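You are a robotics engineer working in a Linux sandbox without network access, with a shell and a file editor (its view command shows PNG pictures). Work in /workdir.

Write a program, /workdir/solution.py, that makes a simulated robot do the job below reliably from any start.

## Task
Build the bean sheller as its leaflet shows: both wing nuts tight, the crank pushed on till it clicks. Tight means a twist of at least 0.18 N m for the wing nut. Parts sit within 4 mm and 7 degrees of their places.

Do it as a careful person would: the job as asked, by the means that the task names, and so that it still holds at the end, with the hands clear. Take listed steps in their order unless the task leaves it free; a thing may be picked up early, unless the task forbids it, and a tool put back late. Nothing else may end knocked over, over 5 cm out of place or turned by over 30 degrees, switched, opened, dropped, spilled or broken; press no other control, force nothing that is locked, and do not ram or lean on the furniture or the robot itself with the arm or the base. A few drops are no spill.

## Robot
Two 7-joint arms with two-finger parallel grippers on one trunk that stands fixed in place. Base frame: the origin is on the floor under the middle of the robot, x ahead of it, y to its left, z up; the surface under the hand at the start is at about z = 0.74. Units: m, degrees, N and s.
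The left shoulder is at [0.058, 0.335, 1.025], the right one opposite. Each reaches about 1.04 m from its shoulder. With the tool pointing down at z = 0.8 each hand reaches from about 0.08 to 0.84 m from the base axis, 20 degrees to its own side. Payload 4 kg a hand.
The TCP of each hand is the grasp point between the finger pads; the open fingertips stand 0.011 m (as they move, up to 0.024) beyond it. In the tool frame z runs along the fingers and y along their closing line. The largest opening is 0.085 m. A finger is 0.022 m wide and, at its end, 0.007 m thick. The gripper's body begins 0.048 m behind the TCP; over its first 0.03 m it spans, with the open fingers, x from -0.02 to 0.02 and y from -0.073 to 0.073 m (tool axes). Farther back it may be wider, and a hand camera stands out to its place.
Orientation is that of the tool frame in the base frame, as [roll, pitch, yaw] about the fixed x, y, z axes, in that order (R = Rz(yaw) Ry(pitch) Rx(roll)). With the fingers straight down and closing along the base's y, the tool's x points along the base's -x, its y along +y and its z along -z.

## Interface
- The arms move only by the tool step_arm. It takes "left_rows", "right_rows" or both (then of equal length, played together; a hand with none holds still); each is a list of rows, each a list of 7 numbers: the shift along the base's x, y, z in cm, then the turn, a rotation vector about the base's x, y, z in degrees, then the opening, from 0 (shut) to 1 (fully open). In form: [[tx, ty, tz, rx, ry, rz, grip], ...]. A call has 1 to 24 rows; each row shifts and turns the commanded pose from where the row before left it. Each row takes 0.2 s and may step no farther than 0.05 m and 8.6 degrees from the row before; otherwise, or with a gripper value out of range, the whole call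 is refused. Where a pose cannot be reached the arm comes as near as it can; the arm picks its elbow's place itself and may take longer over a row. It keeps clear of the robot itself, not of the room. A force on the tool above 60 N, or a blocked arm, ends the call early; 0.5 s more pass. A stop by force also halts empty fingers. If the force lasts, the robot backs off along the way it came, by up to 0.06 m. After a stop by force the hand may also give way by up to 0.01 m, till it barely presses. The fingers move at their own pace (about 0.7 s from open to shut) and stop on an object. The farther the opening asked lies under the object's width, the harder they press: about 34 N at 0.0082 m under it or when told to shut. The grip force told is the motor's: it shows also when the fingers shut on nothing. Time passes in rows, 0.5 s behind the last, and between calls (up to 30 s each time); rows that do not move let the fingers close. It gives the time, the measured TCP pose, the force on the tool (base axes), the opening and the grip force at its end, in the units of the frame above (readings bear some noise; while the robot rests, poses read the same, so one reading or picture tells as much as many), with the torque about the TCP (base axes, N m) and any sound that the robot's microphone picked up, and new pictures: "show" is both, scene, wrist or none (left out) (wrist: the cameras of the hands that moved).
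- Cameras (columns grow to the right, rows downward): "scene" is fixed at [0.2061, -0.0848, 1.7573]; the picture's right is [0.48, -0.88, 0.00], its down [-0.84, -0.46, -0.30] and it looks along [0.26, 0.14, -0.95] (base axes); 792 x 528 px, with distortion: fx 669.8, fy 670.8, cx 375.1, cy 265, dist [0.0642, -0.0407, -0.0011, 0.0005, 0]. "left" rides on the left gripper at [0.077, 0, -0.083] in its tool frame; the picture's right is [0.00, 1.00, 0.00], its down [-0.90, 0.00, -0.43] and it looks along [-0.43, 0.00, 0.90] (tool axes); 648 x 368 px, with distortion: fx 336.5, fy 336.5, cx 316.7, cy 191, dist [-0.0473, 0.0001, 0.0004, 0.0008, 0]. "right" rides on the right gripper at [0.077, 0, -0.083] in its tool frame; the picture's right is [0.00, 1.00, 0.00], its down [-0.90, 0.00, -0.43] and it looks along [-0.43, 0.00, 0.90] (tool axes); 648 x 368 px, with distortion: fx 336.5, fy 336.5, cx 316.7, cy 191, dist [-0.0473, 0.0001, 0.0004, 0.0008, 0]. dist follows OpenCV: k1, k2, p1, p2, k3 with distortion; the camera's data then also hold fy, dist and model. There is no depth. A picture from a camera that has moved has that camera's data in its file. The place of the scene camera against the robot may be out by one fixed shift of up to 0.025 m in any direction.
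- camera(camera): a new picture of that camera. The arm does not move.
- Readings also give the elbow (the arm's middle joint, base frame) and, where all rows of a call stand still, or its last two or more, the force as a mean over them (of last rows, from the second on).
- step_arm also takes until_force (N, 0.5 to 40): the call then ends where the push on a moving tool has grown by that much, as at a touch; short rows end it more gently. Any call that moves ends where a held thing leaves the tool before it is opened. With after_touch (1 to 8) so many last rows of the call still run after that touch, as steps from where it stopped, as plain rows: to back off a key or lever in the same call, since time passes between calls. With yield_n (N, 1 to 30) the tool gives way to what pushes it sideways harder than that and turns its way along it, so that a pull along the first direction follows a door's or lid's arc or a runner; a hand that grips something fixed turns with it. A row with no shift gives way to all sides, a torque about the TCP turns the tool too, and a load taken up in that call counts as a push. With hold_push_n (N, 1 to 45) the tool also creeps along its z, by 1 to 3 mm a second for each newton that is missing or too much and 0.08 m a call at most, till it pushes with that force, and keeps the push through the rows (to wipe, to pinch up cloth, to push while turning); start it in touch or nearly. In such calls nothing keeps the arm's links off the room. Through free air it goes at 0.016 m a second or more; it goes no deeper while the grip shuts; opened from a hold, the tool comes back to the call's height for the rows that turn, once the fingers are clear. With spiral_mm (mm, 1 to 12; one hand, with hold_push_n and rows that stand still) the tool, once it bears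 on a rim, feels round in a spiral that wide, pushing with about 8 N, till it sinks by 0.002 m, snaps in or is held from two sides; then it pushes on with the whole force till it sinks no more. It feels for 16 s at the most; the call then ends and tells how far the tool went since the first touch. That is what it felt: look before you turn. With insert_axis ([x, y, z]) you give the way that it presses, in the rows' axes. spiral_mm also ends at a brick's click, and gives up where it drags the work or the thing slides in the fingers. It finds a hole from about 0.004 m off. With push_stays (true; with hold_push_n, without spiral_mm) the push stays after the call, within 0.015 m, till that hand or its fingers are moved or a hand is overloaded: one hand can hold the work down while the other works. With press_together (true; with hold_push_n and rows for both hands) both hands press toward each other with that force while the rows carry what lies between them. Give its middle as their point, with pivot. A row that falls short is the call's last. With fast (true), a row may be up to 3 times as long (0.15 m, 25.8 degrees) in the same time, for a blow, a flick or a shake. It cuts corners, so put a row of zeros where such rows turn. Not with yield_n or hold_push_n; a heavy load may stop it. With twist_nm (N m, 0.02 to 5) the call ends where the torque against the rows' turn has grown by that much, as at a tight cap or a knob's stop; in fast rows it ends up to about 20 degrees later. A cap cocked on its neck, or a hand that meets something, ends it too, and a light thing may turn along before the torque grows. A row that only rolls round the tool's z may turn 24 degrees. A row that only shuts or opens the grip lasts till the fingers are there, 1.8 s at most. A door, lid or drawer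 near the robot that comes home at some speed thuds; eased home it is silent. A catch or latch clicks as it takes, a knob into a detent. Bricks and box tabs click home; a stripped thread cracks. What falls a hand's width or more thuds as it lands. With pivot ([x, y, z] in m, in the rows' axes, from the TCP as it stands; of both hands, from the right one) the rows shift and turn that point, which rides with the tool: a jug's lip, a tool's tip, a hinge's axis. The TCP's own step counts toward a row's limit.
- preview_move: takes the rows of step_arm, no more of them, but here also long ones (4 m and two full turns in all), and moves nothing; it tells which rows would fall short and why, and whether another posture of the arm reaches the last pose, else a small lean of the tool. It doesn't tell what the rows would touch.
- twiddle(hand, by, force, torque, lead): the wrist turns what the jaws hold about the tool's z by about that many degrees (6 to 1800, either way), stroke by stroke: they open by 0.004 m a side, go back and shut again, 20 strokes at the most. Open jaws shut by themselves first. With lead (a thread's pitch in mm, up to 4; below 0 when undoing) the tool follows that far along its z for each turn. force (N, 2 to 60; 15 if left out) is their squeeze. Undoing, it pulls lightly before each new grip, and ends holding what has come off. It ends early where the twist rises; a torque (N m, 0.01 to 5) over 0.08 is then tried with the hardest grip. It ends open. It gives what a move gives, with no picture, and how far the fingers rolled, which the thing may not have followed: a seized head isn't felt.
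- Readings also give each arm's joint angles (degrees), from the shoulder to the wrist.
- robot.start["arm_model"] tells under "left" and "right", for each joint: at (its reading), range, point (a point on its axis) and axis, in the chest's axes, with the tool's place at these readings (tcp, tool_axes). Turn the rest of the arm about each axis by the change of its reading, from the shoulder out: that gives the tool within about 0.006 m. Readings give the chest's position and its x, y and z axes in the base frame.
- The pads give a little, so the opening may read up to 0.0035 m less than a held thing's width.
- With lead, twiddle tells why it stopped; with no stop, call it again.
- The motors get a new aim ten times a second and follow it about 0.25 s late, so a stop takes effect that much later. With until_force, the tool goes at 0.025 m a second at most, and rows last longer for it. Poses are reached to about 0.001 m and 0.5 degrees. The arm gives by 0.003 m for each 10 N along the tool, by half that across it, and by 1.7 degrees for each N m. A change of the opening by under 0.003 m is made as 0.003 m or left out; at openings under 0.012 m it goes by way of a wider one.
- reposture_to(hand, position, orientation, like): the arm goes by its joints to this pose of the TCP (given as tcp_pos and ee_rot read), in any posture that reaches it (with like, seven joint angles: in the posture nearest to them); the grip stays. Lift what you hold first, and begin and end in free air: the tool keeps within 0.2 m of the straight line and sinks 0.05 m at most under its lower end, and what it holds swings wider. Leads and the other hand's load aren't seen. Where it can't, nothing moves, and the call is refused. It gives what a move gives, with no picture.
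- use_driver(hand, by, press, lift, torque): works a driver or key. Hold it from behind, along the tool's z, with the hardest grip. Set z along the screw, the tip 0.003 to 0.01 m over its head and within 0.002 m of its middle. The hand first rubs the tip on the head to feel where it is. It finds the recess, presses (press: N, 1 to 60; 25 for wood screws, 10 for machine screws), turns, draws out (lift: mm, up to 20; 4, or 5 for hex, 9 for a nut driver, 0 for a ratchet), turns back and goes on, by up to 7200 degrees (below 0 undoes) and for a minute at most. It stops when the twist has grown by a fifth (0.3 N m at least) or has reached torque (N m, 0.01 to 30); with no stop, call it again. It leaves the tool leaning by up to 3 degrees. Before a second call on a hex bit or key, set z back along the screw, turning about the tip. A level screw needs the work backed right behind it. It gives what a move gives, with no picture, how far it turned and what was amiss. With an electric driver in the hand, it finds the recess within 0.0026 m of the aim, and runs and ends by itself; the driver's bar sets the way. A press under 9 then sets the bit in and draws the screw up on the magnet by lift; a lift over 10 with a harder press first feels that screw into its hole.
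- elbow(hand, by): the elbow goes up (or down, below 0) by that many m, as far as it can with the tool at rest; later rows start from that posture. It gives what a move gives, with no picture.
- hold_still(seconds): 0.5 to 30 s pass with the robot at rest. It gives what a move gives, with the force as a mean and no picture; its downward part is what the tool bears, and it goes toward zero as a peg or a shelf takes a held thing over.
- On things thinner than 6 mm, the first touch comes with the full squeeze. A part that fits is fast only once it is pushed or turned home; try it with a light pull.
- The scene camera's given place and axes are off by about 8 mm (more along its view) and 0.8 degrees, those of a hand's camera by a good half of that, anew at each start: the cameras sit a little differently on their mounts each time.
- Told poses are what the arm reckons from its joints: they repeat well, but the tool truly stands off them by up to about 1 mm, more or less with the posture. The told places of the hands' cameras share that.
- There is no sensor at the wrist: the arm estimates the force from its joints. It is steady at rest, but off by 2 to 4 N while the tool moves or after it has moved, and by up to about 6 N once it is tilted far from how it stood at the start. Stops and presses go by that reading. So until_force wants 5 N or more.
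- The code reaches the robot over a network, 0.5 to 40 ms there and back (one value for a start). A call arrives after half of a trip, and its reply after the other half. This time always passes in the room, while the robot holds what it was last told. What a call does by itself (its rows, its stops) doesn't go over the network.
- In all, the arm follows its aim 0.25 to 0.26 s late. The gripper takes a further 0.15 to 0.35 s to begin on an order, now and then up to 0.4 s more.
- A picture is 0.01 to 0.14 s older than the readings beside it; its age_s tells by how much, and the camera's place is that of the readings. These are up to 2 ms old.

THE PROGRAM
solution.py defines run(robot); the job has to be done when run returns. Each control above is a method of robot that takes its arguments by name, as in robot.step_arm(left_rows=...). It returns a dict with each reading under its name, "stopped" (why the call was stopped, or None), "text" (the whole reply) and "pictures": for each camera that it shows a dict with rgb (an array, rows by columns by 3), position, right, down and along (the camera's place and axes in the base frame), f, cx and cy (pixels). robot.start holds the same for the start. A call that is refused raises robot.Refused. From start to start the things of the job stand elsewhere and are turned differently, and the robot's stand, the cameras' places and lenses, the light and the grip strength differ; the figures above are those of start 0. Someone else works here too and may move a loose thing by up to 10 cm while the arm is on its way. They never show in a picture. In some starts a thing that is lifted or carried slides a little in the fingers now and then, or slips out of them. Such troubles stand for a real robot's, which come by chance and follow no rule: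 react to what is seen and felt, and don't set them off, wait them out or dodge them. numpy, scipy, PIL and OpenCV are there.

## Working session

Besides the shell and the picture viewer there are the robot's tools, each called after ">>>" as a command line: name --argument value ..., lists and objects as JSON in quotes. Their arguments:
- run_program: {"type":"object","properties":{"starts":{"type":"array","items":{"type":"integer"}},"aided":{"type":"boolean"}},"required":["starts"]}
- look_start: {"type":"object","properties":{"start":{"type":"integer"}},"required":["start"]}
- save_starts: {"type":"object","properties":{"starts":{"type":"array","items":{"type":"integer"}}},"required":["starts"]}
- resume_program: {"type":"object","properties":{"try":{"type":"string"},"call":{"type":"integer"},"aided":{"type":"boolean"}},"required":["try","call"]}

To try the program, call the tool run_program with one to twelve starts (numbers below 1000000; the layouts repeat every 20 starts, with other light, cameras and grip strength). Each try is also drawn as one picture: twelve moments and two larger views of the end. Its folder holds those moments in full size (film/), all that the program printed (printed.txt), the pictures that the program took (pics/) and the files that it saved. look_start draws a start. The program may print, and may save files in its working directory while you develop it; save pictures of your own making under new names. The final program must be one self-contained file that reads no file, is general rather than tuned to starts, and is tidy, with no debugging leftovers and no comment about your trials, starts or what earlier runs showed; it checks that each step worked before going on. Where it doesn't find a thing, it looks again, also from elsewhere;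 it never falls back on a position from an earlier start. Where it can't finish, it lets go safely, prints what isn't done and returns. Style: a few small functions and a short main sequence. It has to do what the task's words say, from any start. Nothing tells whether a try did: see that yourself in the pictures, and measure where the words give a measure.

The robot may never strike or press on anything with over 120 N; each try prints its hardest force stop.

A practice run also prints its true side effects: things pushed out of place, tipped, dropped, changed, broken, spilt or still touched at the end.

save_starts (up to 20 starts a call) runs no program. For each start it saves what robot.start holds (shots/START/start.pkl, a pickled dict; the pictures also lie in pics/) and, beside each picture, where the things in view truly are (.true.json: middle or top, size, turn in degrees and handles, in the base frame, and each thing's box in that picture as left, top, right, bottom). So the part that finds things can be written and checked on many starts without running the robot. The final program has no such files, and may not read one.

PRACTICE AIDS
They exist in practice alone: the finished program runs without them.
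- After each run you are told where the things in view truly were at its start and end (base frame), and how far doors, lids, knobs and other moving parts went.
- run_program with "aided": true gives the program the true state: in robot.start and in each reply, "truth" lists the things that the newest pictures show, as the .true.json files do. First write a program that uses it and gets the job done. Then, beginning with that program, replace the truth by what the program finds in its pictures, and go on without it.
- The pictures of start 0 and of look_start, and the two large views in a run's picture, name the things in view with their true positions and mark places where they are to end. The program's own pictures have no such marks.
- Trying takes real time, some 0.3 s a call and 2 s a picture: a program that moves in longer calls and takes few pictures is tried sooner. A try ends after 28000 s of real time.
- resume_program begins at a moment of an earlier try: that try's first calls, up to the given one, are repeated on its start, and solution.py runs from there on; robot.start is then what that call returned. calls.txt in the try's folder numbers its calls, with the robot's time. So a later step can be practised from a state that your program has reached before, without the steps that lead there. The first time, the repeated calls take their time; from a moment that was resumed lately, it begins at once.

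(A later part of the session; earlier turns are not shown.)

```bash
cd /workdir/runs; grep -E "sim|SNAG|FAIL|Error" /tmp/dry14.txt | tail -16; cat /tmp/dry14.time; tail -32 043_start206/calls.txt | cut -c1-330; cat ../dev/src/50_arm.py
```

```text
start23 sim 638 cpu 220 swings 81 max [ 52.  65.  35. 128. 108. 108. 159.]
start24 sim 581 cpu 134 swings 77 max [ 81.  65.  57. 133.  38. 110. 154.]
start25 sim 568 cpu 68 swings 81 max [ 75.  57. 123. 140. 155. 110. 166.]
start27 sim 633 cpu 159 swings 74 max [ 63.  67.  54. 131.  75. 112. 154.]
start28 sim 636 cpu 821 swings 84 max [ 79.  57. 123. 130. 158.  99. 153.]
start29 sim 767 cpu 1072 swings 90 max [ 64.  66.  35. 124. 107.  98. 151.]
start30 sim 581 cpu 644 swings 83 max [ 61.  67.  35. 125. 112. 109. 151.]
start31 sim 640 cpu 749 swings 96 max [ 48.  66.  33. 125. 126. 113. 151.]
start32 sim 668 cpu 345 swings 94 max [ 78.  62.  53. 132.  99. 106. 151.]
start33 sim 632 cpu 292 swings 79 max [ 54.  65.  35. 122. 112. 114. 151.]
start34 sim 791 cpu 1047 swings 94 max [ 76.  61.  35. 127.  64. 111. 155.]
start35 sim 585 cpu 324 swings 75 max [ 63.  61.  45. 138. 105.  97. 158.]
start36 sim 606 cpu 222 swings 80 max [ 50.  66.  35. 125. 107. 105. 151.]
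start37 sim 540 cpu 191 swings 74 max [ 62.  66.  46. 138. 105. 106. 158.]
start38 sim 548 cpu 124 swings 74 max [ 53.  51.  45. 138. 105.  92. 158.]
start39 sim 629 cpu 130 swings 71 max [ 76.  53.  50. 127.  41. 108. 162.]

real	59m21.712s
user	58m20.182s
sys	0m2.498s
867 2111.5 s step_arm
868 2112.5 s step_arm
869 2113.4 s step_arm
870 2114.9 s step_arm
871 2121.6 s step_arm
872 2122.5 s step_arm
873 2123.4 s step_arm
874 2124.3 s step_arm
875 2125.3 s step_arm
876 2126.2 s step_arm
877 2127.1 s step_arm
878 2128.1 s step_arm
879 2129.0 s step_arm
880 2129.9 s step_arm
881 2130.8 s step_arm
882 2131.7 s step_arm
883 2132.7 s step_arm
884 2133.6 s step_arm
885 2134.5 s step_arm
886 2135.4 s step_arm
887 2136.4 s step_arm
888 2137.8 s step_arm
889 2138.7 s step_arm
890 2139.7 s step_arm
891 2141.0 s step_arm
892 2142.3 s step_arm
893 2143.1 s step_arm
894 2143.8 s step_arm
895 2152.8 s reposture_to
896 2161.8 s reposture_to
897 2162.9 s step_arm
898 2164.2 s step_arm


# ---------------------------------------------------------------- moving an arm

class Snag(Exception):
    """A step did not work."""


def hand_at(T, opening):
    return [(fingers(round(opening)), T), (HAND, T)]


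RISES = (0, 25, 50, 80, 115, 155, 200, 250)
DETOURS = [(-130, y, 290) for y in (0, 250, -250)] + [(0, y, 330) for y in (0, 250, -250)]
LINK_RADII = np.repeat([65, 50], [10, 2])
MAST = (-45, 0, 850)


def links(shoulder, elbows, wrist, tool):
    """Points along the upper arm, the forearm and the wrist, for each elbow place."""
    t = np.linspace(0, 1, 6)[1:, None, None]
    return np.concatenate([shoulder + t * (elbows - shoulder), elbows + t * (wrist - elbows),
                           wrist + t[:2] * (tool - wrist) + 0 * elbows])


class Arm:
    """One arm with its hand and camera. While it has a load, hold is that part's pose in the tool's frame."""

    def __init__(self, bench, name):
        self.bench, self.robot, self.name = bench, bench.robot, name
        self.side = 1 if name == "left" else -1
        self.chain = Chain(bench.robot.start["arm_model"][name], bench.robot.start["chest position"])
        self.mount, self.opening, self.load, self.hold = CAMERA.copy(), WIDEST, None, None
        self.snags, self.clicked = [], False

    def read(self, what):
        return np.array(self.bench.reading[f"{self.name}_{what}"])

    @property
    def tool(self):
        return self.chain.frame @ pose(self.read("tcp_pos") * 1000, Rotation.from_euler("xyz", self.read("ee_rot"), degrees=True).as_matrix())

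    @property
    def joints(self):
        return self.read("joint angles")

    @property
    def width(self):
        return float(self.read("gripper_width")) * 1000

    @property
    def force(self):
        return self.chain.frame[:3, :3] @ self.read("ft_force")

    @property
    def twist(self):
        """The torque against a turn about the tool's axis, in N m."""
        return -self.tool[:3, 2] @ self.chain.frame[:3, :3] @ self.read("wrist_torque")

    @property
    def carried(self):
        return self.tool @ self.hold

    @property
    def pinching(self):
        return self.width > self.opening + 1.7

    @property
    def other(self):
        return next(arm for arm in self.bench.arms if arm is not self)

    @property
    def home(self):
        return self.chain.frame @ pose((330, self.side * 370, 1080), turn(Z, -self.side * 20) @ DOWN)

    def body(self, T):
        """The hand at the tool pose T, with what it holds and the room that this would take up if it slid down."""
        return hand_at(T, self.width) + [(self.load.kind.shape, shifted(T @ self.hold, -Z * sag)) for sag in (0, 15) if self.load]

    def look(self):
        return View(self.robot.camera(camera=self.name)["pictures"][self.name], self.tool, self.mount, self.width)

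    def play(self, twists, **options):
        """Plays a row for each twist; tells why it was stopped, if it was."""
        to_base = self.chain.frame[:3, :3].T
        rows = [np.r_[to_base @ twist[:3] / 10, np.degrees(to_base @ twist[3:]), self.opening / WIDEST].tolist() for twist in twists]
        for first in range(0, len(rows), 24):
            reading = self.bench.reading = self.robot.step_arm(**{f"{self.name}_rows": rows[first:first + 24]}, **options)
            self.clicked |= bool(re.search("heard.*(snap|click)", reading["text"]))
            if self.load and not self.pinching:
                raise Snag(f"the {self.load.kind.name} has left the fingers")
            if reading["stopped"] and (self.load or "left the tool" not in reading["stopped"]):
                return reading["stopped"]
        return None

    def step(self, target, mm=40, degrees=8, **options):
        """Goes straight to the target by at most so much a row; tells why it was stopped, if it was."""
        distance, angle = apart(self.tool, target)
        count = int(np.ceil(max(distance / mm, angle / degrees, 1)))
        return self.play([offset(self.tool, target) / count] * count + [np.zeros(6)], **options)

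    def shove(self, by):
        """Shifts the tool's aim, however far the arm has given under a load."""
        self.play([np.r_[by, 0, 0, 0], np.zeros(6)])

    def roll(self, degrees, rate, sink=0, **options):
        """Turns the tool about its own axis by at most rate degrees a row; tells why it was stopped, if it was."""
        count, axis = int(np.ceil(abs(degrees) / rate)), self.tool[:3, 2]
        return self.play([np.r_[axis * sink, axis * np.radians(degrees)] / count] * count + [np.zeros(6)], **options)

    def carry(self, goal, mm, **options):
        return self.step(goal @ inv(self.hold), mm, **options)

    def move(self, target, mm=30, **options):
        for _ in range(3):
            if stopped := self.step(target, mm, **options):
                raise Snag(stopped)
            if apart(self.tool, target)[0] < 4:
                return
        raise Snag(f"the {self.name} hand fell short")

    def relax(self):
        """Gives way to whatever presses on the tool."""
        last = np.inf
        while 7 < (push := np.linalg.norm(self.force)) < last - 1:
            self.shove(self.force * min(0.25, 5 / push))
            last = push

    def settle(self, target):
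        """Takes up what the joints' play has left of the way to the target."""
        for _ in range(4):
            if np.any(np.array(apart(self.tool, target)) > (0.2, 0.15)):
                self.move(target)

    def grip(self, opening):
        self.opening = float(np.clip(opening, 0, WIDEST))
        self.play([np.zeros(6)])

    def reposture(self, joints, halvings=3):
        """Goes to these joint angles; by halves if the robot will not do it in one go."""
        T = inv(self.chain.frame) @ self.chain.forward(joints)[0]
        try:
            self.bench.reading = self.robot.reposture_to(hand=self.name, position=(T[:3, 3] / 1000).tolist(), like=joints.tolist(),
                                                         orientation=Rotation.from_matrix(T[:3, :3]).as_euler("xyz", degrees=True).tolist())
        except self.robot.Refused as refusal:
            note("refused", halvings, self.joints.round(), joints.round())  # dev
            if not halvings:
                raise Snag(str(refusal)) from None
            for stage in ((self.joints + joints) / 2, joints):
                self.reposture(stage, halvings - 1)
        if self.bench.reading["stopped"]:
            raise Snag(self.bench.reading["stopped"])

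    def swing(self, postures):
        """Turns the joints evenly from posture to posture; goes back the way it came if it cannot get through."""
        passed = [self.joints]
        try:
            for end in postures:
                for joints in self.chain.stages(passed[-1], end):
                    self.reposture(joints)
                    passed.append(joints)
        except Snag:
            for joints in passed[::-1]:
                with suppress(Snag):
                    self.reposture(joints)
            raise

    def link_room(self, elbows, T):
        """The gap between the arm's links and the camera's mast, the other arm at its home or large things, for each elbow place."""
        points = links(apply(self.chain.frame, self.chain.shoulder), elbows, backed(T, self.chain.hand)[:3, 3], T[:3, 3])
        feet = [self.other.home[:3, 3], *apply(self.chain.frame, [self.other.chain.shoulder, MAST])]
        gaps = [np.linalg.norm(points - foot - np.clip(points[..., 2:] - foot[2], 0, height) * Z, axis=2) - radius
                for foot, height, radius in zip(feet, (400, 400, 900), (70, 60, 55))]
        gaps += [shape.distance(apply(inv(place), points.reshape(-1, 3))).reshape(points.shape[:2]) for shape, place in self.bench.tall()]
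        return np.min(gaps - LINK_RADII[:, None], axis=(0, 1))

    def reach(self, poses):
        """The cost of the best posture that serves for all these poses, and its joint angles at the first of them."""
        across = np.max(-self.side * apply(inv(self.chain.frame) @ poses[0], [0 * Z, -self.chain.hand * Z])[:, 1])
        cost, first = np.tile((SWINGS / 50) ** 2, 4) + (max(0, across - 80) / 60) ** 2, None
        for T in poses:
            if (fan := self.chain.postures(T)) is None:
                return np.inf, None
            q, room = fan[0], np.tile(self.link_room(fan[1], T), 4)
            first = q if first is None else first
            margins = np.c_[(self.chain.slack(q) - 5) / 20, (q[:, 3] - 16) / 25, (np.abs(q[:, 5]) - 8) / 20, room / 40]
            cost = cost + (4 * np.maximum(0, 1 - margins) ** 2).sum(1) / len(poses)
            cost[(margins.min(1) < 0) | (np.abs(q - first).max(1) > 120)] = np.inf
        cost = cost + np.abs(first - self.joints) @ (1, 1, 1, 1, 2, 2, 0.5) / 400 + (np.maximum(0, np.abs(first[:, 0]) - 105) / 15) ** 2
        return cost.min(), first[np.argmin(cost)] if np.isfinite(cost.min()) else None

    def wariness(self, T):
        """The cost of trying again a tool pose at which this arm has met a snag."""
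        return 4 * sum(np.all(np.array(apart(T, snag)) < (25, 25)) for snag in self.snags)

    def clear_swing(self, start, end, solids):
        """Whether the hand and the links stay clear while the joints turn evenly from start to end; a wide swing needs more room."""
        angle = np.abs(end - start).max()
        for share in np.linspace(0, 1, 3 + int(angle / 3))[1:-1]:
            (T, points, _), gap = self.chain.forward(start + share * (end - start)), 13 + angle / 10 * np.sin(np.pi * share) ** 2
            if (inv(self.chain.frame) @ T)[0, 3] < 80 or clearance(self.body(T), solids, gap) < gap or self.link_room(points[3:4], T)[0] < -10:
                return False
        return True

    def raised(self, start, joints, solids, way, turning=np.zeros(3)):
        """Poses that way from the start and well clear of the solids, with their distances and joint angles; drawn in where out of reach."""
        slack = min(2, self.chain.slack(joints) - 1)
        for height in RISES:
            T = twisted(start, np.r_[way, turning / RISES[-1]] * height)
            span = backed(T, self.chain.hand)[:3, 3] - apply(self.chain.frame, self.chain.shoulder)
            excess = np.linalg.norm(span[:2]) - np.sqrt((0.987 * (self.chain.upper + self.chain.fore)) ** 2 - span[2] ** 2)
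            T = shifted(T, -unit(span * (1, 1, 0)) * np.clip(excess, 0, height))
            joints, gap = self.chain.follow(joints, T), clearance(self.body(T), solids, 14)
            reached, points, _ = self.chain.forward(joints)
            cramped = gap < -1.5 or self.link_room(points[3:4], T)[0] < -25
            if height and (cramped or self.chain.slack(joints) < slack or apart(reached, T)[0] > 1):
                return
            if gap >= 14:
                yield height, T, joints

    def exits(self, T, joints, solids):
        """The raised poses straight above T and, at more cost, those back along leaning fingers; else slantwise ones."""
        back = self.raised(T, joints, solids, -T[:3, 2]) if T[2, 2] > -0.95 else ()
        plain = [*self.raised(T, joints, solids, Z), *((height + 100, *rest) for height, *rest in back if height)]
        return plain or [way for aside in (-X, Y, -Y) for way in self.raised(T, joints, solids, unit(Z + aside / 2))]

    def escapes(self, solids):
        """Exits from a tight spot: as far as the hand can rise to each side while it turns upright."""
        turning = rotvec(upright(-self.tool[:3, 2]))
        return [way for aside in (0 * X, -X, X, Y, -Y) for way in [*self.raised(self.tool, self.joints, solids, unit(Z + aside / 2), turning)][-1:]]

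    def route(self, target, joints, beside=()):
        """A clear way to the target: a pose to rise to, then joint angles to swing through."""
        solids = [*self.bench.solids(), *beside]
        arrivals = self.exits(target, joints, solids)
        return self.bridge(self.exits(self.tool, self.joints, solids), arrivals, solids) or self.bridge(self.escapes(solids), arrivals, solids)

    def bridge(self, departures, arrivals, solids):
        """The lowest clear way from one of the departures to one of the arrivals; above all loose parts if it can be."""
        ways = sorted(itertools.product(departures, arrivals), key=lambda way: way[0][0] + way[1][0] + max(way[0][0], way[1][0]))
        for obstacles, ((_, up, first), (*_, last)) in itertools.product((self.bench.halos() + solids, solids), ways):
            if self.clear_swing(first, last, obstacles):
                return up, [last]
        for ((_, up, first), (*_, last)), point in itertools.product(ways[::-5], DETOURS):
            via = self.chain.follow((first + last) / 2, pose(point, self.chain.forward((first + last) / 2)[0][:3, :3]))
            if self.chain.slack(via) > 2 and self.clear_swing(first, via, solids) and self.clear_swing(via, last, solids):
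                return up, [via, last]
        return None

    def travel(self, target, joints=None, alone=True):
        """Goes to the target by a clear way; the other arm makes room first, if this one is to work alone."""
        joints = self.reach([target])[1] if joints is None else joints
        if joints is None or not (way := self.route(target, joints, () if alone else self.other.body(self.other.tool))):
            raise Snag(f"no clear way for the {self.name} hand")
        if alone:
            self.other.park()
        if apart(self.tool, way[0])[0] > 1:
            self.move(way[0])
        self.swing(way[1])
        if apart(self.tool, target)[0] > 3:
            self.move(target)

    def look_at(self, point, distance, yaw=0, lean=0):
        """A view of the point from about that distance and side, or as near to that as the arm can get."""
        changes = itertools.product((0, 40, -40, 90), (0, 20, -20, 45, -45), (0, -12, 12, -25))
        for further, swung, leant in sorted(changes, key=lambda c: abs(c[0]) / 2 + abs(c[1]) + 1.5 * abs(c[2])):
            R = turn(Z, yaw + swung) @ turn(Y, lean + leant) @ DOWN
            T = pose(point - R @ (CAMERA[:3, 3] + (distance + further) * unit(np.array([-0.33, 0, 0.94]))), R)
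            cost, joints = self.reach([T])
            if cost < 7 and clearance(self.body(T), self.bench.solids(), 15) >= 15 and self.route(T, joints):
                self.travel(T, joints)
                return self.look()
        raise Snag(f"the {self.name} hand cannot get a view")

    def park(self):
        if apart(self.tool, self.home)[0] > 8:
            self.travel(self.home, alone=False)
```

View /workdir/runs/043_start206/film.png

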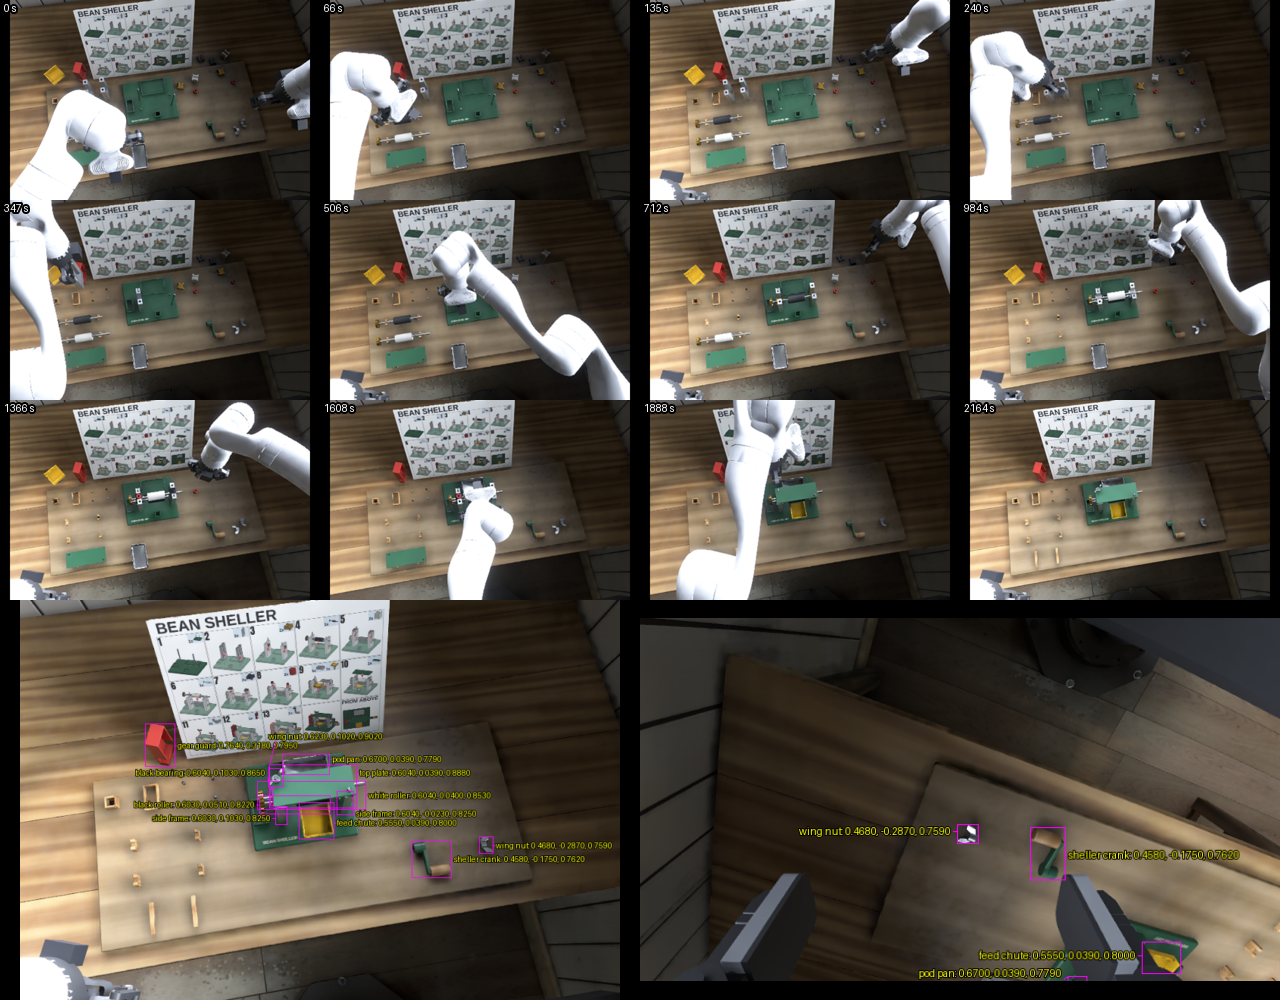

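View /workdir/runs/043_start200/film.png

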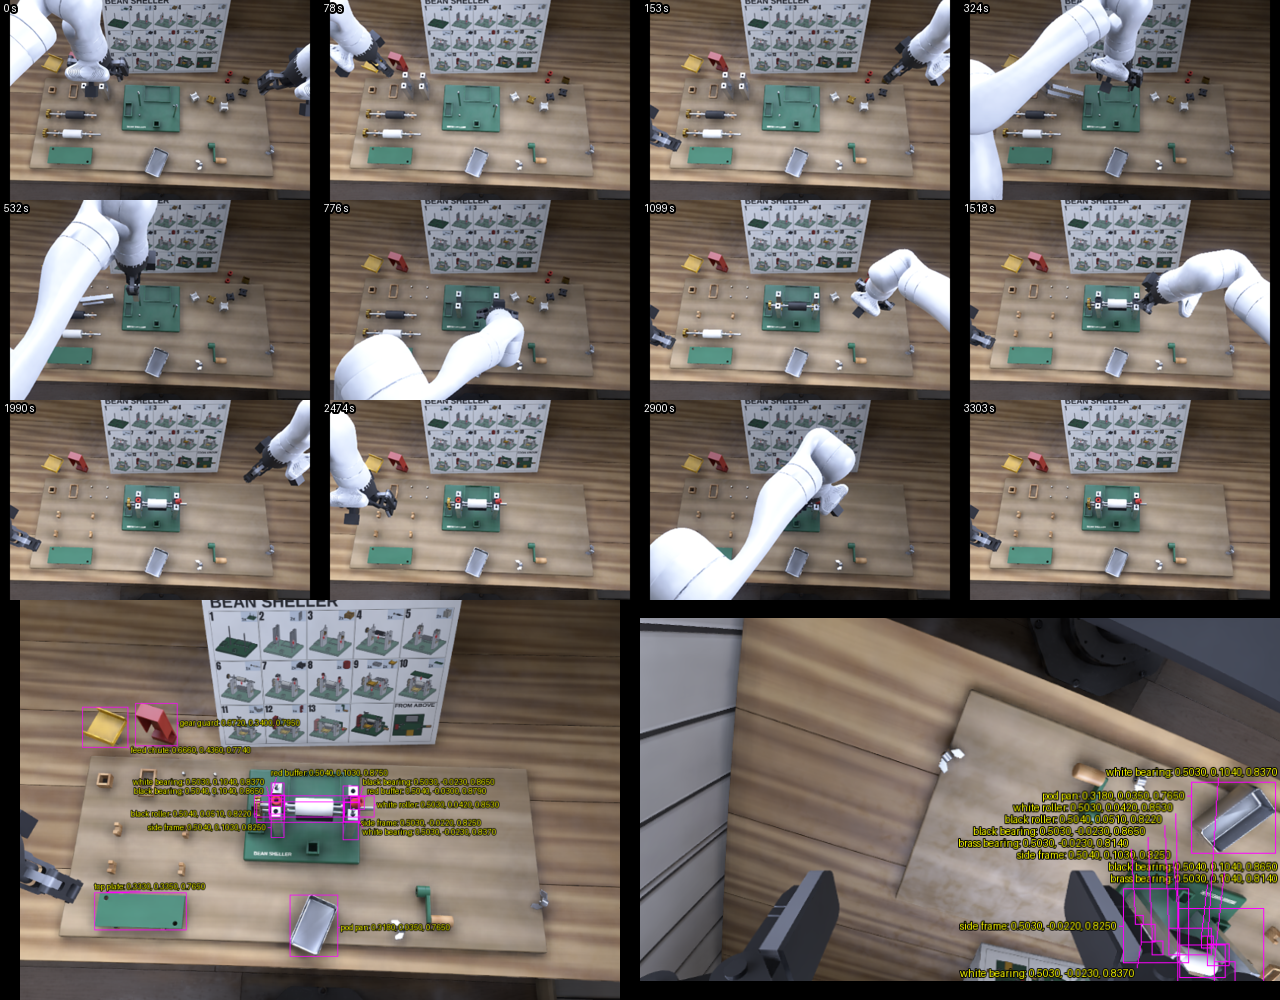

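```bash
cd /workdir/runs; cat ../dev/sheet.py; ls 043_start200/pics | grep png | wc -l; grep -n camera 043_start200/calls.txt | awk '{print $1,$2}' | tr '\n' ';' | cut -c1-6000; echo; ls 043_start200/pics | tail -5; sed -n 780,868p 043_start206/calls.txt | tr '\n' ';'; cat ../dev/src/40_kin.py
```

```text
import glob,cv2,numpy as np,sys
run,lo,hi,name=sys.argv[1],int(sys.argv[2]),int(sys.argv[3]),sys.argv[4]
num=lambda f:int(f.split('/')[-1].split('_')[0])
F=[f for f in sorted(glob.glob(f'/workdir/runs/{run}/pics/*.png'),key=num) if lo<=num(f)<=hi][:24]
print([num(f) for f in F]);cols=4;s=0.6
ims=[cv2.putText(cv2.resize(cv2.imread(f),None,fx=s,fy=s,interpolation=cv2.INTER_AREA),f.split('/')[-1][:-4],(4,14),0,0.5,(0,255,255),1) for f in F]
while len(ims)%cols: ims.append(ims[0]*0)
cv2.imwrite(name,np.vstack([np.hstack(ims[i:i+cols]) for i in range(0,len(ims),cols)]))
260
5:5 20.0;7:7 22.3;9:9 37.4;11:11 49.5;13:13 56.6;15:15 58.8;17:17 61.2;19:19 63.9;21:21 77.9;25:25 97.1;27:27 112.9;29:29 125.2;31:31 131.3;33:33 133.5;35:35 135.8;37:37 138.9;39:39 152.6;42:42 187.1;44:44 200.8;46:46 237.9;48:48 251.6;51:51 283.4;60:60 294.3;69:69 324.4;71:71 339.6;73:73 356.9;75:75 373.1;77:77 386.8;79:79 429.6;81:81 442.9;83:83 467.5;85:85 481.1;88:88 507.1;97:97 517.9;101:101 532.8;114:114 560.0;116:116 562.2;121:121 568.7;128:128 589.8;130:130 605.1;132:132 623.1;134:134 639.3;136:136 653.0;138:138 695.5;140:140 708.6;145:145 731.5;154:154 742.3;159:159 754.2;173:173 781.2;176:176 785.3;181:181 801.7;183:183 815.8;185:185 838.3;187:187 852.2;190:190 873.6;199:199 884.4;203:203 892.9;218:218 916.2;221:221 921.2;227:227 939.2;236:236 950.3;240:240 962.0;255:255 984.1;259:259 1002.0;262:262 1008.6;264:264 1021.3;267:267 1029.8;276:276 1040.6;280:280 1046.3;296:296 1067.3;299:299 1079.0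;302:302 1085.1;304:304 1098.6;306:306 1118.4;310:310 1137.7;313:313 1147.8;322:322 1158.7;326:326 1164.6;341:341 1185.2;345:345 1191.4;352:352 1213.2;361:361 1224.0;365:365 1229.2;382:382 1252.5;386:386 1260.6;389:389 1271.3;391:391 1283.7;394:394 1294.8;403:403 1306.3;408:408 1313.2;425:425 1334.6;427:427 1345.1;430:430 1351.1;432:432 1365.1;434:434 1388.5;436:436 1401.9;439:439 1428.3;448:448 1439.3;453:453 1446.3;467:467 1463.0;469:469 1469.6;475:475 1480.2;484:484 1491.1;488:488 1495.6;502:502 1512.3;504:504 1518.5;506:506 1521.1;509:509 1536.3;513:513 1556.2;517:517 1575.5;522:522 1594.9;531:531 1606.4;535:535 1618.4;553:553 1640.9;555:555 1645.3;560:560 1655.6;573:573 1680.0;575:575 1695.9;577:577 1714.2;579:579 1730.5;581:581 1744.5;583:583 1758.4;587:587 1774.9;590:590 1785.1;599:599 1796.6;603:603 1801.0;610:610 1808.7;614:614 1827.1;619:619 1847.4;621:621 1863.2;623:623 1881.0;626:626 1898.2;628:628 1911.6;630:630 1936.3;632:632 1952.2;634:634 1964.5;636:636 1968.6;638:638 1970.8;640:640 1973.1;642:642 1976.3;644:644 1990.1;648:648 2009.8;650:650 2025.1;652:652 2037.0;654:654 2041.3;656:656 2043.6;658:658 2045.8;660:660 2048.5;662:662 2062.4;663:663 2064.9;667:667 2084.3;671:671 2100.5;676:676 2117.8;678:678 2133.4;680:680 2150.9;682:682 2166.9;684:684 2180.2;686:686 2199.7;688:688 2215.4;690:690 2228.0;692:692 2232.1;694:694 2234.3;696:696 2236.6;698:698 2239.7;700:700 2253.5;704:704 2272.9;706:706 2288.1;708:708 2300.0;710:710 2304.3;712:712 2306.5;714:714 2309.0;716:716 2311.7;718:718 2325.6;722:722 2346.4;724:724 2361.5;726:726 2378.8;729:729 2395.7;731:731 2408.8;733:733 2442.6;735:735 2457.9;737:737 2469.8;739:739 2474.1;741:741 2476.2;743:743 2478.6;745:745 2481.2;747:747 2495.2;751:751 2514.6;753:753 2530.4;755:755 2543.0;757:757 2547.0;759:759 2549.2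;761:761 2551.5;763:763 2554.6;765:765 2568.4;771:771 2592.2;773:773 2607.3;775:775 2624.1;778:778 2641.0;780:780 2654.2;782:782 2687.0;784:784 2702.2;786:786 2714.3;788:788 2718.6;790:790 2720.8;792:792 2723.2;794:794 2726.0;796:796 2739.9;800:800 2759.7;802:802 2775.4;804:804 2787.8;806:806 2791.8;808:808 2794.1;810:810 2796.4;812:812 2799.5;814:814 2813.3;820:820 2837.2;822:822 2852.4;824:824 2869.7;827:827 2886.6;829:829 2899.8;831:831 2926.0;833:833 2941.2;835:835 2953.2;837:837 2957.5;839:839 2959.7;841:841 2962.0;843:843 2964.6;845:845 2978.5;849:849 2998.1;851:851 3013.8;853:853 3026.3;855:855 3030.3;857:857 3032.5;859:859 3034.8;861:861 3037.9;863:863 3051.7;869:869 3075.5;871:871 3090.5;873:873 3107.2;876:876 3124.3;878:878 3137.5;880:880 3170.3;882:882 3185.5;884:884 3197.5;886:886 3201.8;888:888 3203.9;890:890 3206.3;892:892 3209.0;894:894 3223.0;898:898 3242.4;900:900 3258.1;902:902 3270.6;904:904 3274.8;906:906 3277.0;908:908 3279.2;910:910 3282.4;912:912 3296.2;

966_right.png
968_right.json
968_right.png
970_right.json
970_right.png
780 1951.6 s step_arm;781 1956.0 s step_arm;782 1957.3 s step_arm;783 1961.0 s step_arm;784 1961.9 s step_arm;785 1962.8 s step_arm;786 1963.8 s step_arm;787 1964.7 s step_arm;788 1965.6 s step_arm;789 1966.9 s step_arm;790 1972.0 s step_arm;791 1974.1 s step_arm;792 1977.8 s step_arm;793 1978.7 s step_arm;794 1979.7 s step_arm;795 1980.6 s step_arm;796 1981.5 s step_arm;797 1982.4 s step_arm;798 1984.0 s step_arm;799 1988.3 s step_arm;800 1989.6 s step_arm;801 1993.3 s step_arm;802 1994.2 s step_arm;803 1995.2 s step_arm;804 1996.1 s step_arm;805 1997.0 s step_arm;806 1997.9 s step_arm;807 1999.3 s step_arm;808 2005.5 s step_arm;809 2007.6 s step_arm;810 2011.3 s step_arm;811 2012.2 s step_arm;812 2013.2 s step_arm;813 2014.1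 s step_arm;814 2015.0 s step_arm;815 2016.0 s step_arm;816 2017.5 s step_arm;817 2021.8 s step_arm;818 2023.1 s step_arm;819 2026.8 s step_arm;820 2027.8 s step_arm;821 2028.7 s step_arm;822 2029.6 s step_arm;823 2030.6 s step_arm;824 2031.5 s step_arm;825 2032.8 s step_arm;826 2037.9 s step_arm;827 2040.0 s step_arm;828 2043.7 s step_arm;829 2044.6 s step_arm;830 2045.5 s step_arm;831 2046.5 s step_arm;832 2047.4 s step_arm;833 2048.3 s step_arm;834 2049.8 s step_arm;835 2054.2 s step_arm;836 2055.9 s step_arm;837 2059.6 s step_arm;838 2060.6 s step_arm;839 2061.5 s step_arm;840 2062.4 s step_arm;841 2063.3 s step_arm;842 2064.2 s step_arm;843 2066.0 s step_arm;844 2070.7 s step_arm;845 2072.2 s step_arm;846 2075.9 s step_arm;847 2076.9 s step_arm;848 2077.8 s step_arm;849 2078.7 s step_arm;850 2079.6 s step_arm;851 2080.6 s step_arm;852 2081.9 s step_arm;853 2086.2 s step_arm;854 2087.5 s step_arm;855 2091.2 s step_arm;856 2092.2 s step_arm;857 2093.1 s step_arm;858 2094.0 s step_arm;859 2094.9 s step_arm;860 2095.9 s step_arm;861 2097.4 s step_arm;862 2103.7 s step_arm;863 2105.1 s step_arm;864 2108.8 s step_arm;865 2109.7 s step_arm;866 2110.6 s step_arm;867 2111.5 s step_arm;868 2112.5 s step_arm;

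# ---------------------------------------------------------------- arm kinematics

SWINGS = np.arange(-84, 85, 6)


def spin(axis, angles):
    """Rotation matrices about the axis 1 (y) or 2 (z) for an array of angles in radians."""
    i, j = (2, 0) if axis == 1 else (0, 1)
    R = np.zeros(np.shape(angles) + (3, 3))
    R[..., axis, axis], R[..., i, i], R[..., j, j] = 1, np.cos(angles), np.cos(angles)
    R[..., j, i], R[..., i, j] = np.sin(angles), -np.sin(angles)
    return R


class Chain:
    """An arm with a ball shoulder, an elbow and a ball wrist, taken from the robot's own description.

    frame is the pose of the robot's base on the bench, as this arm reckons it.
    """

    def __init__(self, model, chest):
        T, points, axes = pose(np.array(chest) * 1000), [], []
        for angle, point, axis in zip(model["at"], np.array(model["point"]) * 1000, model["axis"]):
            points.append(apply(T, point))
            axes.append(T[:3, :3] @ axis)
            T = T @ pose(point - turn(axis, -angle) @ point, turn(axis, -angle))
        self.points, self.axes = np.array(points), np.round(axes)
        self.home = T @ pose(np.array(model["tcp"]) * 1000, Rotation.from_matrix(np.array(model["tool_axes"]).T).as_matrix())
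        self.limits, self.signs = np.array(model["range"]), self.axes.sum(1)
        self.shoulder = np.r_[points[0][:2], points[1][2]]
        self.upper, self.fore, self.hand = np.diff([points[1][2], points[3][2], points[5][2], self.home[2, 3]])
        self.frame = pose(-np.array(FIRST_GUESS))

    def forward(self, joints):
        """The tool's pose, and a point on each joint's axis with that axis."""
        T, points, axes = self.frame, [], []
        for angle, point, axis in zip(joints, self.points, self.axes):
            points.append(apply(T, point))
            axes.append(T[:3, :3] @ axis)
            R = turn(axis, angle)
            T = T @ pose(point - R @ point, R)
        return T @ self.home, np.array(points), np.array(axes)

    def follow(self, joints, target, steps=4):
        """The joint angles at the target, reached with the least joint motion."""
        for k in range(steps + 2):
            T, points, axes = self.forward(joints)
            J = np.r_[np.cross(axes, T[:3, 3] - points).T / 1000, axes.T]
            twist = offset(T, target) * np.repeat([0.001, 1], 3) / max(1, steps - k)
            joints = joints + np.degrees(J.T @ np.linalg.solve(J @ J.T + 1e-5 * np.eye(6), twist))
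        return joints

    def stages(self, start, end):
        """Postures on the way from start to end, so close that the tool goes nearly straight from one to the next."""
        path = np.array([self.forward(joints)[0][:3, 3] for joints in np.linspace(start, end, 5)])
        if np.linalg.norm(path - np.linspace(path[0], path[-1], 5), axis=1).max() < 45:
            return [end]
        return self.stages(start, (start + end) / 2) + self.stages((start + end) / 2, end)

    def postures(self, T):
        """Rough joint angles that bring the tool to T, four for each elbow swing, and the elbow's places; None out of reach."""
        T = inv(self.frame) @ T
        span = T[:3, 3] - self.hand * T[:3, 2] - self.shoulder
        length = np.linalg.norm(span)
        along = (length ** 2 + self.upper ** 2 - self.fore ** 2) / (2 * length)
        if abs(along) >= self.upper:
            return None
        side = unit(np.cross(Z, span))
        swing = np.radians(SWINGS)[:, None]
        upper = unit(span) * along + np.sqrt(self.upper ** 2 - along ** 2) * (np.cos(swing) * np.cross(unit(span), side) + np.sin(swing) * side)

        def aim(v):
            return np.arctan2(v[:, 1], v[:, 0]), np.arccos(np.clip(unit(v)[:, 2], -1, 1))

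        a1, a2 = aim(upper)
        R = spin(2, a1) @ spin(1, a2)
        a3, a4 = aim(np.einsum("nji,nj->ni", R, span - upper))
        R = (R @ spin(2, a3) @ spin(1, a4)).transpose(0, 2, 1) @ T[:3, :3] @ self.home[:3, :3].T
        a5, a6 = aim(R[:, :, 2])
        q = np.degrees([a1, a2, a3, a4, a5, a6, np.arctan2(R[:, 2, 1], -R[:, 2, 0])]).T
        q = np.r_[q, q * (1, -1, 1, 1, 1, 1, 1) + (180, 0, 180, 0, 0, 0, 0)]
        q = np.r_[q, q * (1, 1, 1, 1, 1, -1, 1) + (0, 0, 0, 0, 180, 0, 180)]
        return (q * self.signs + 180) % 360 - 180, apply(self.frame, self.shoulder + upper)

    def slack(self, joints):
        """How far the joint nearest to an end of its range is from it."""
        return np.minimum(joints - self.limits[:, 0], self.limits[:, 1] - joints).min(-1)
```

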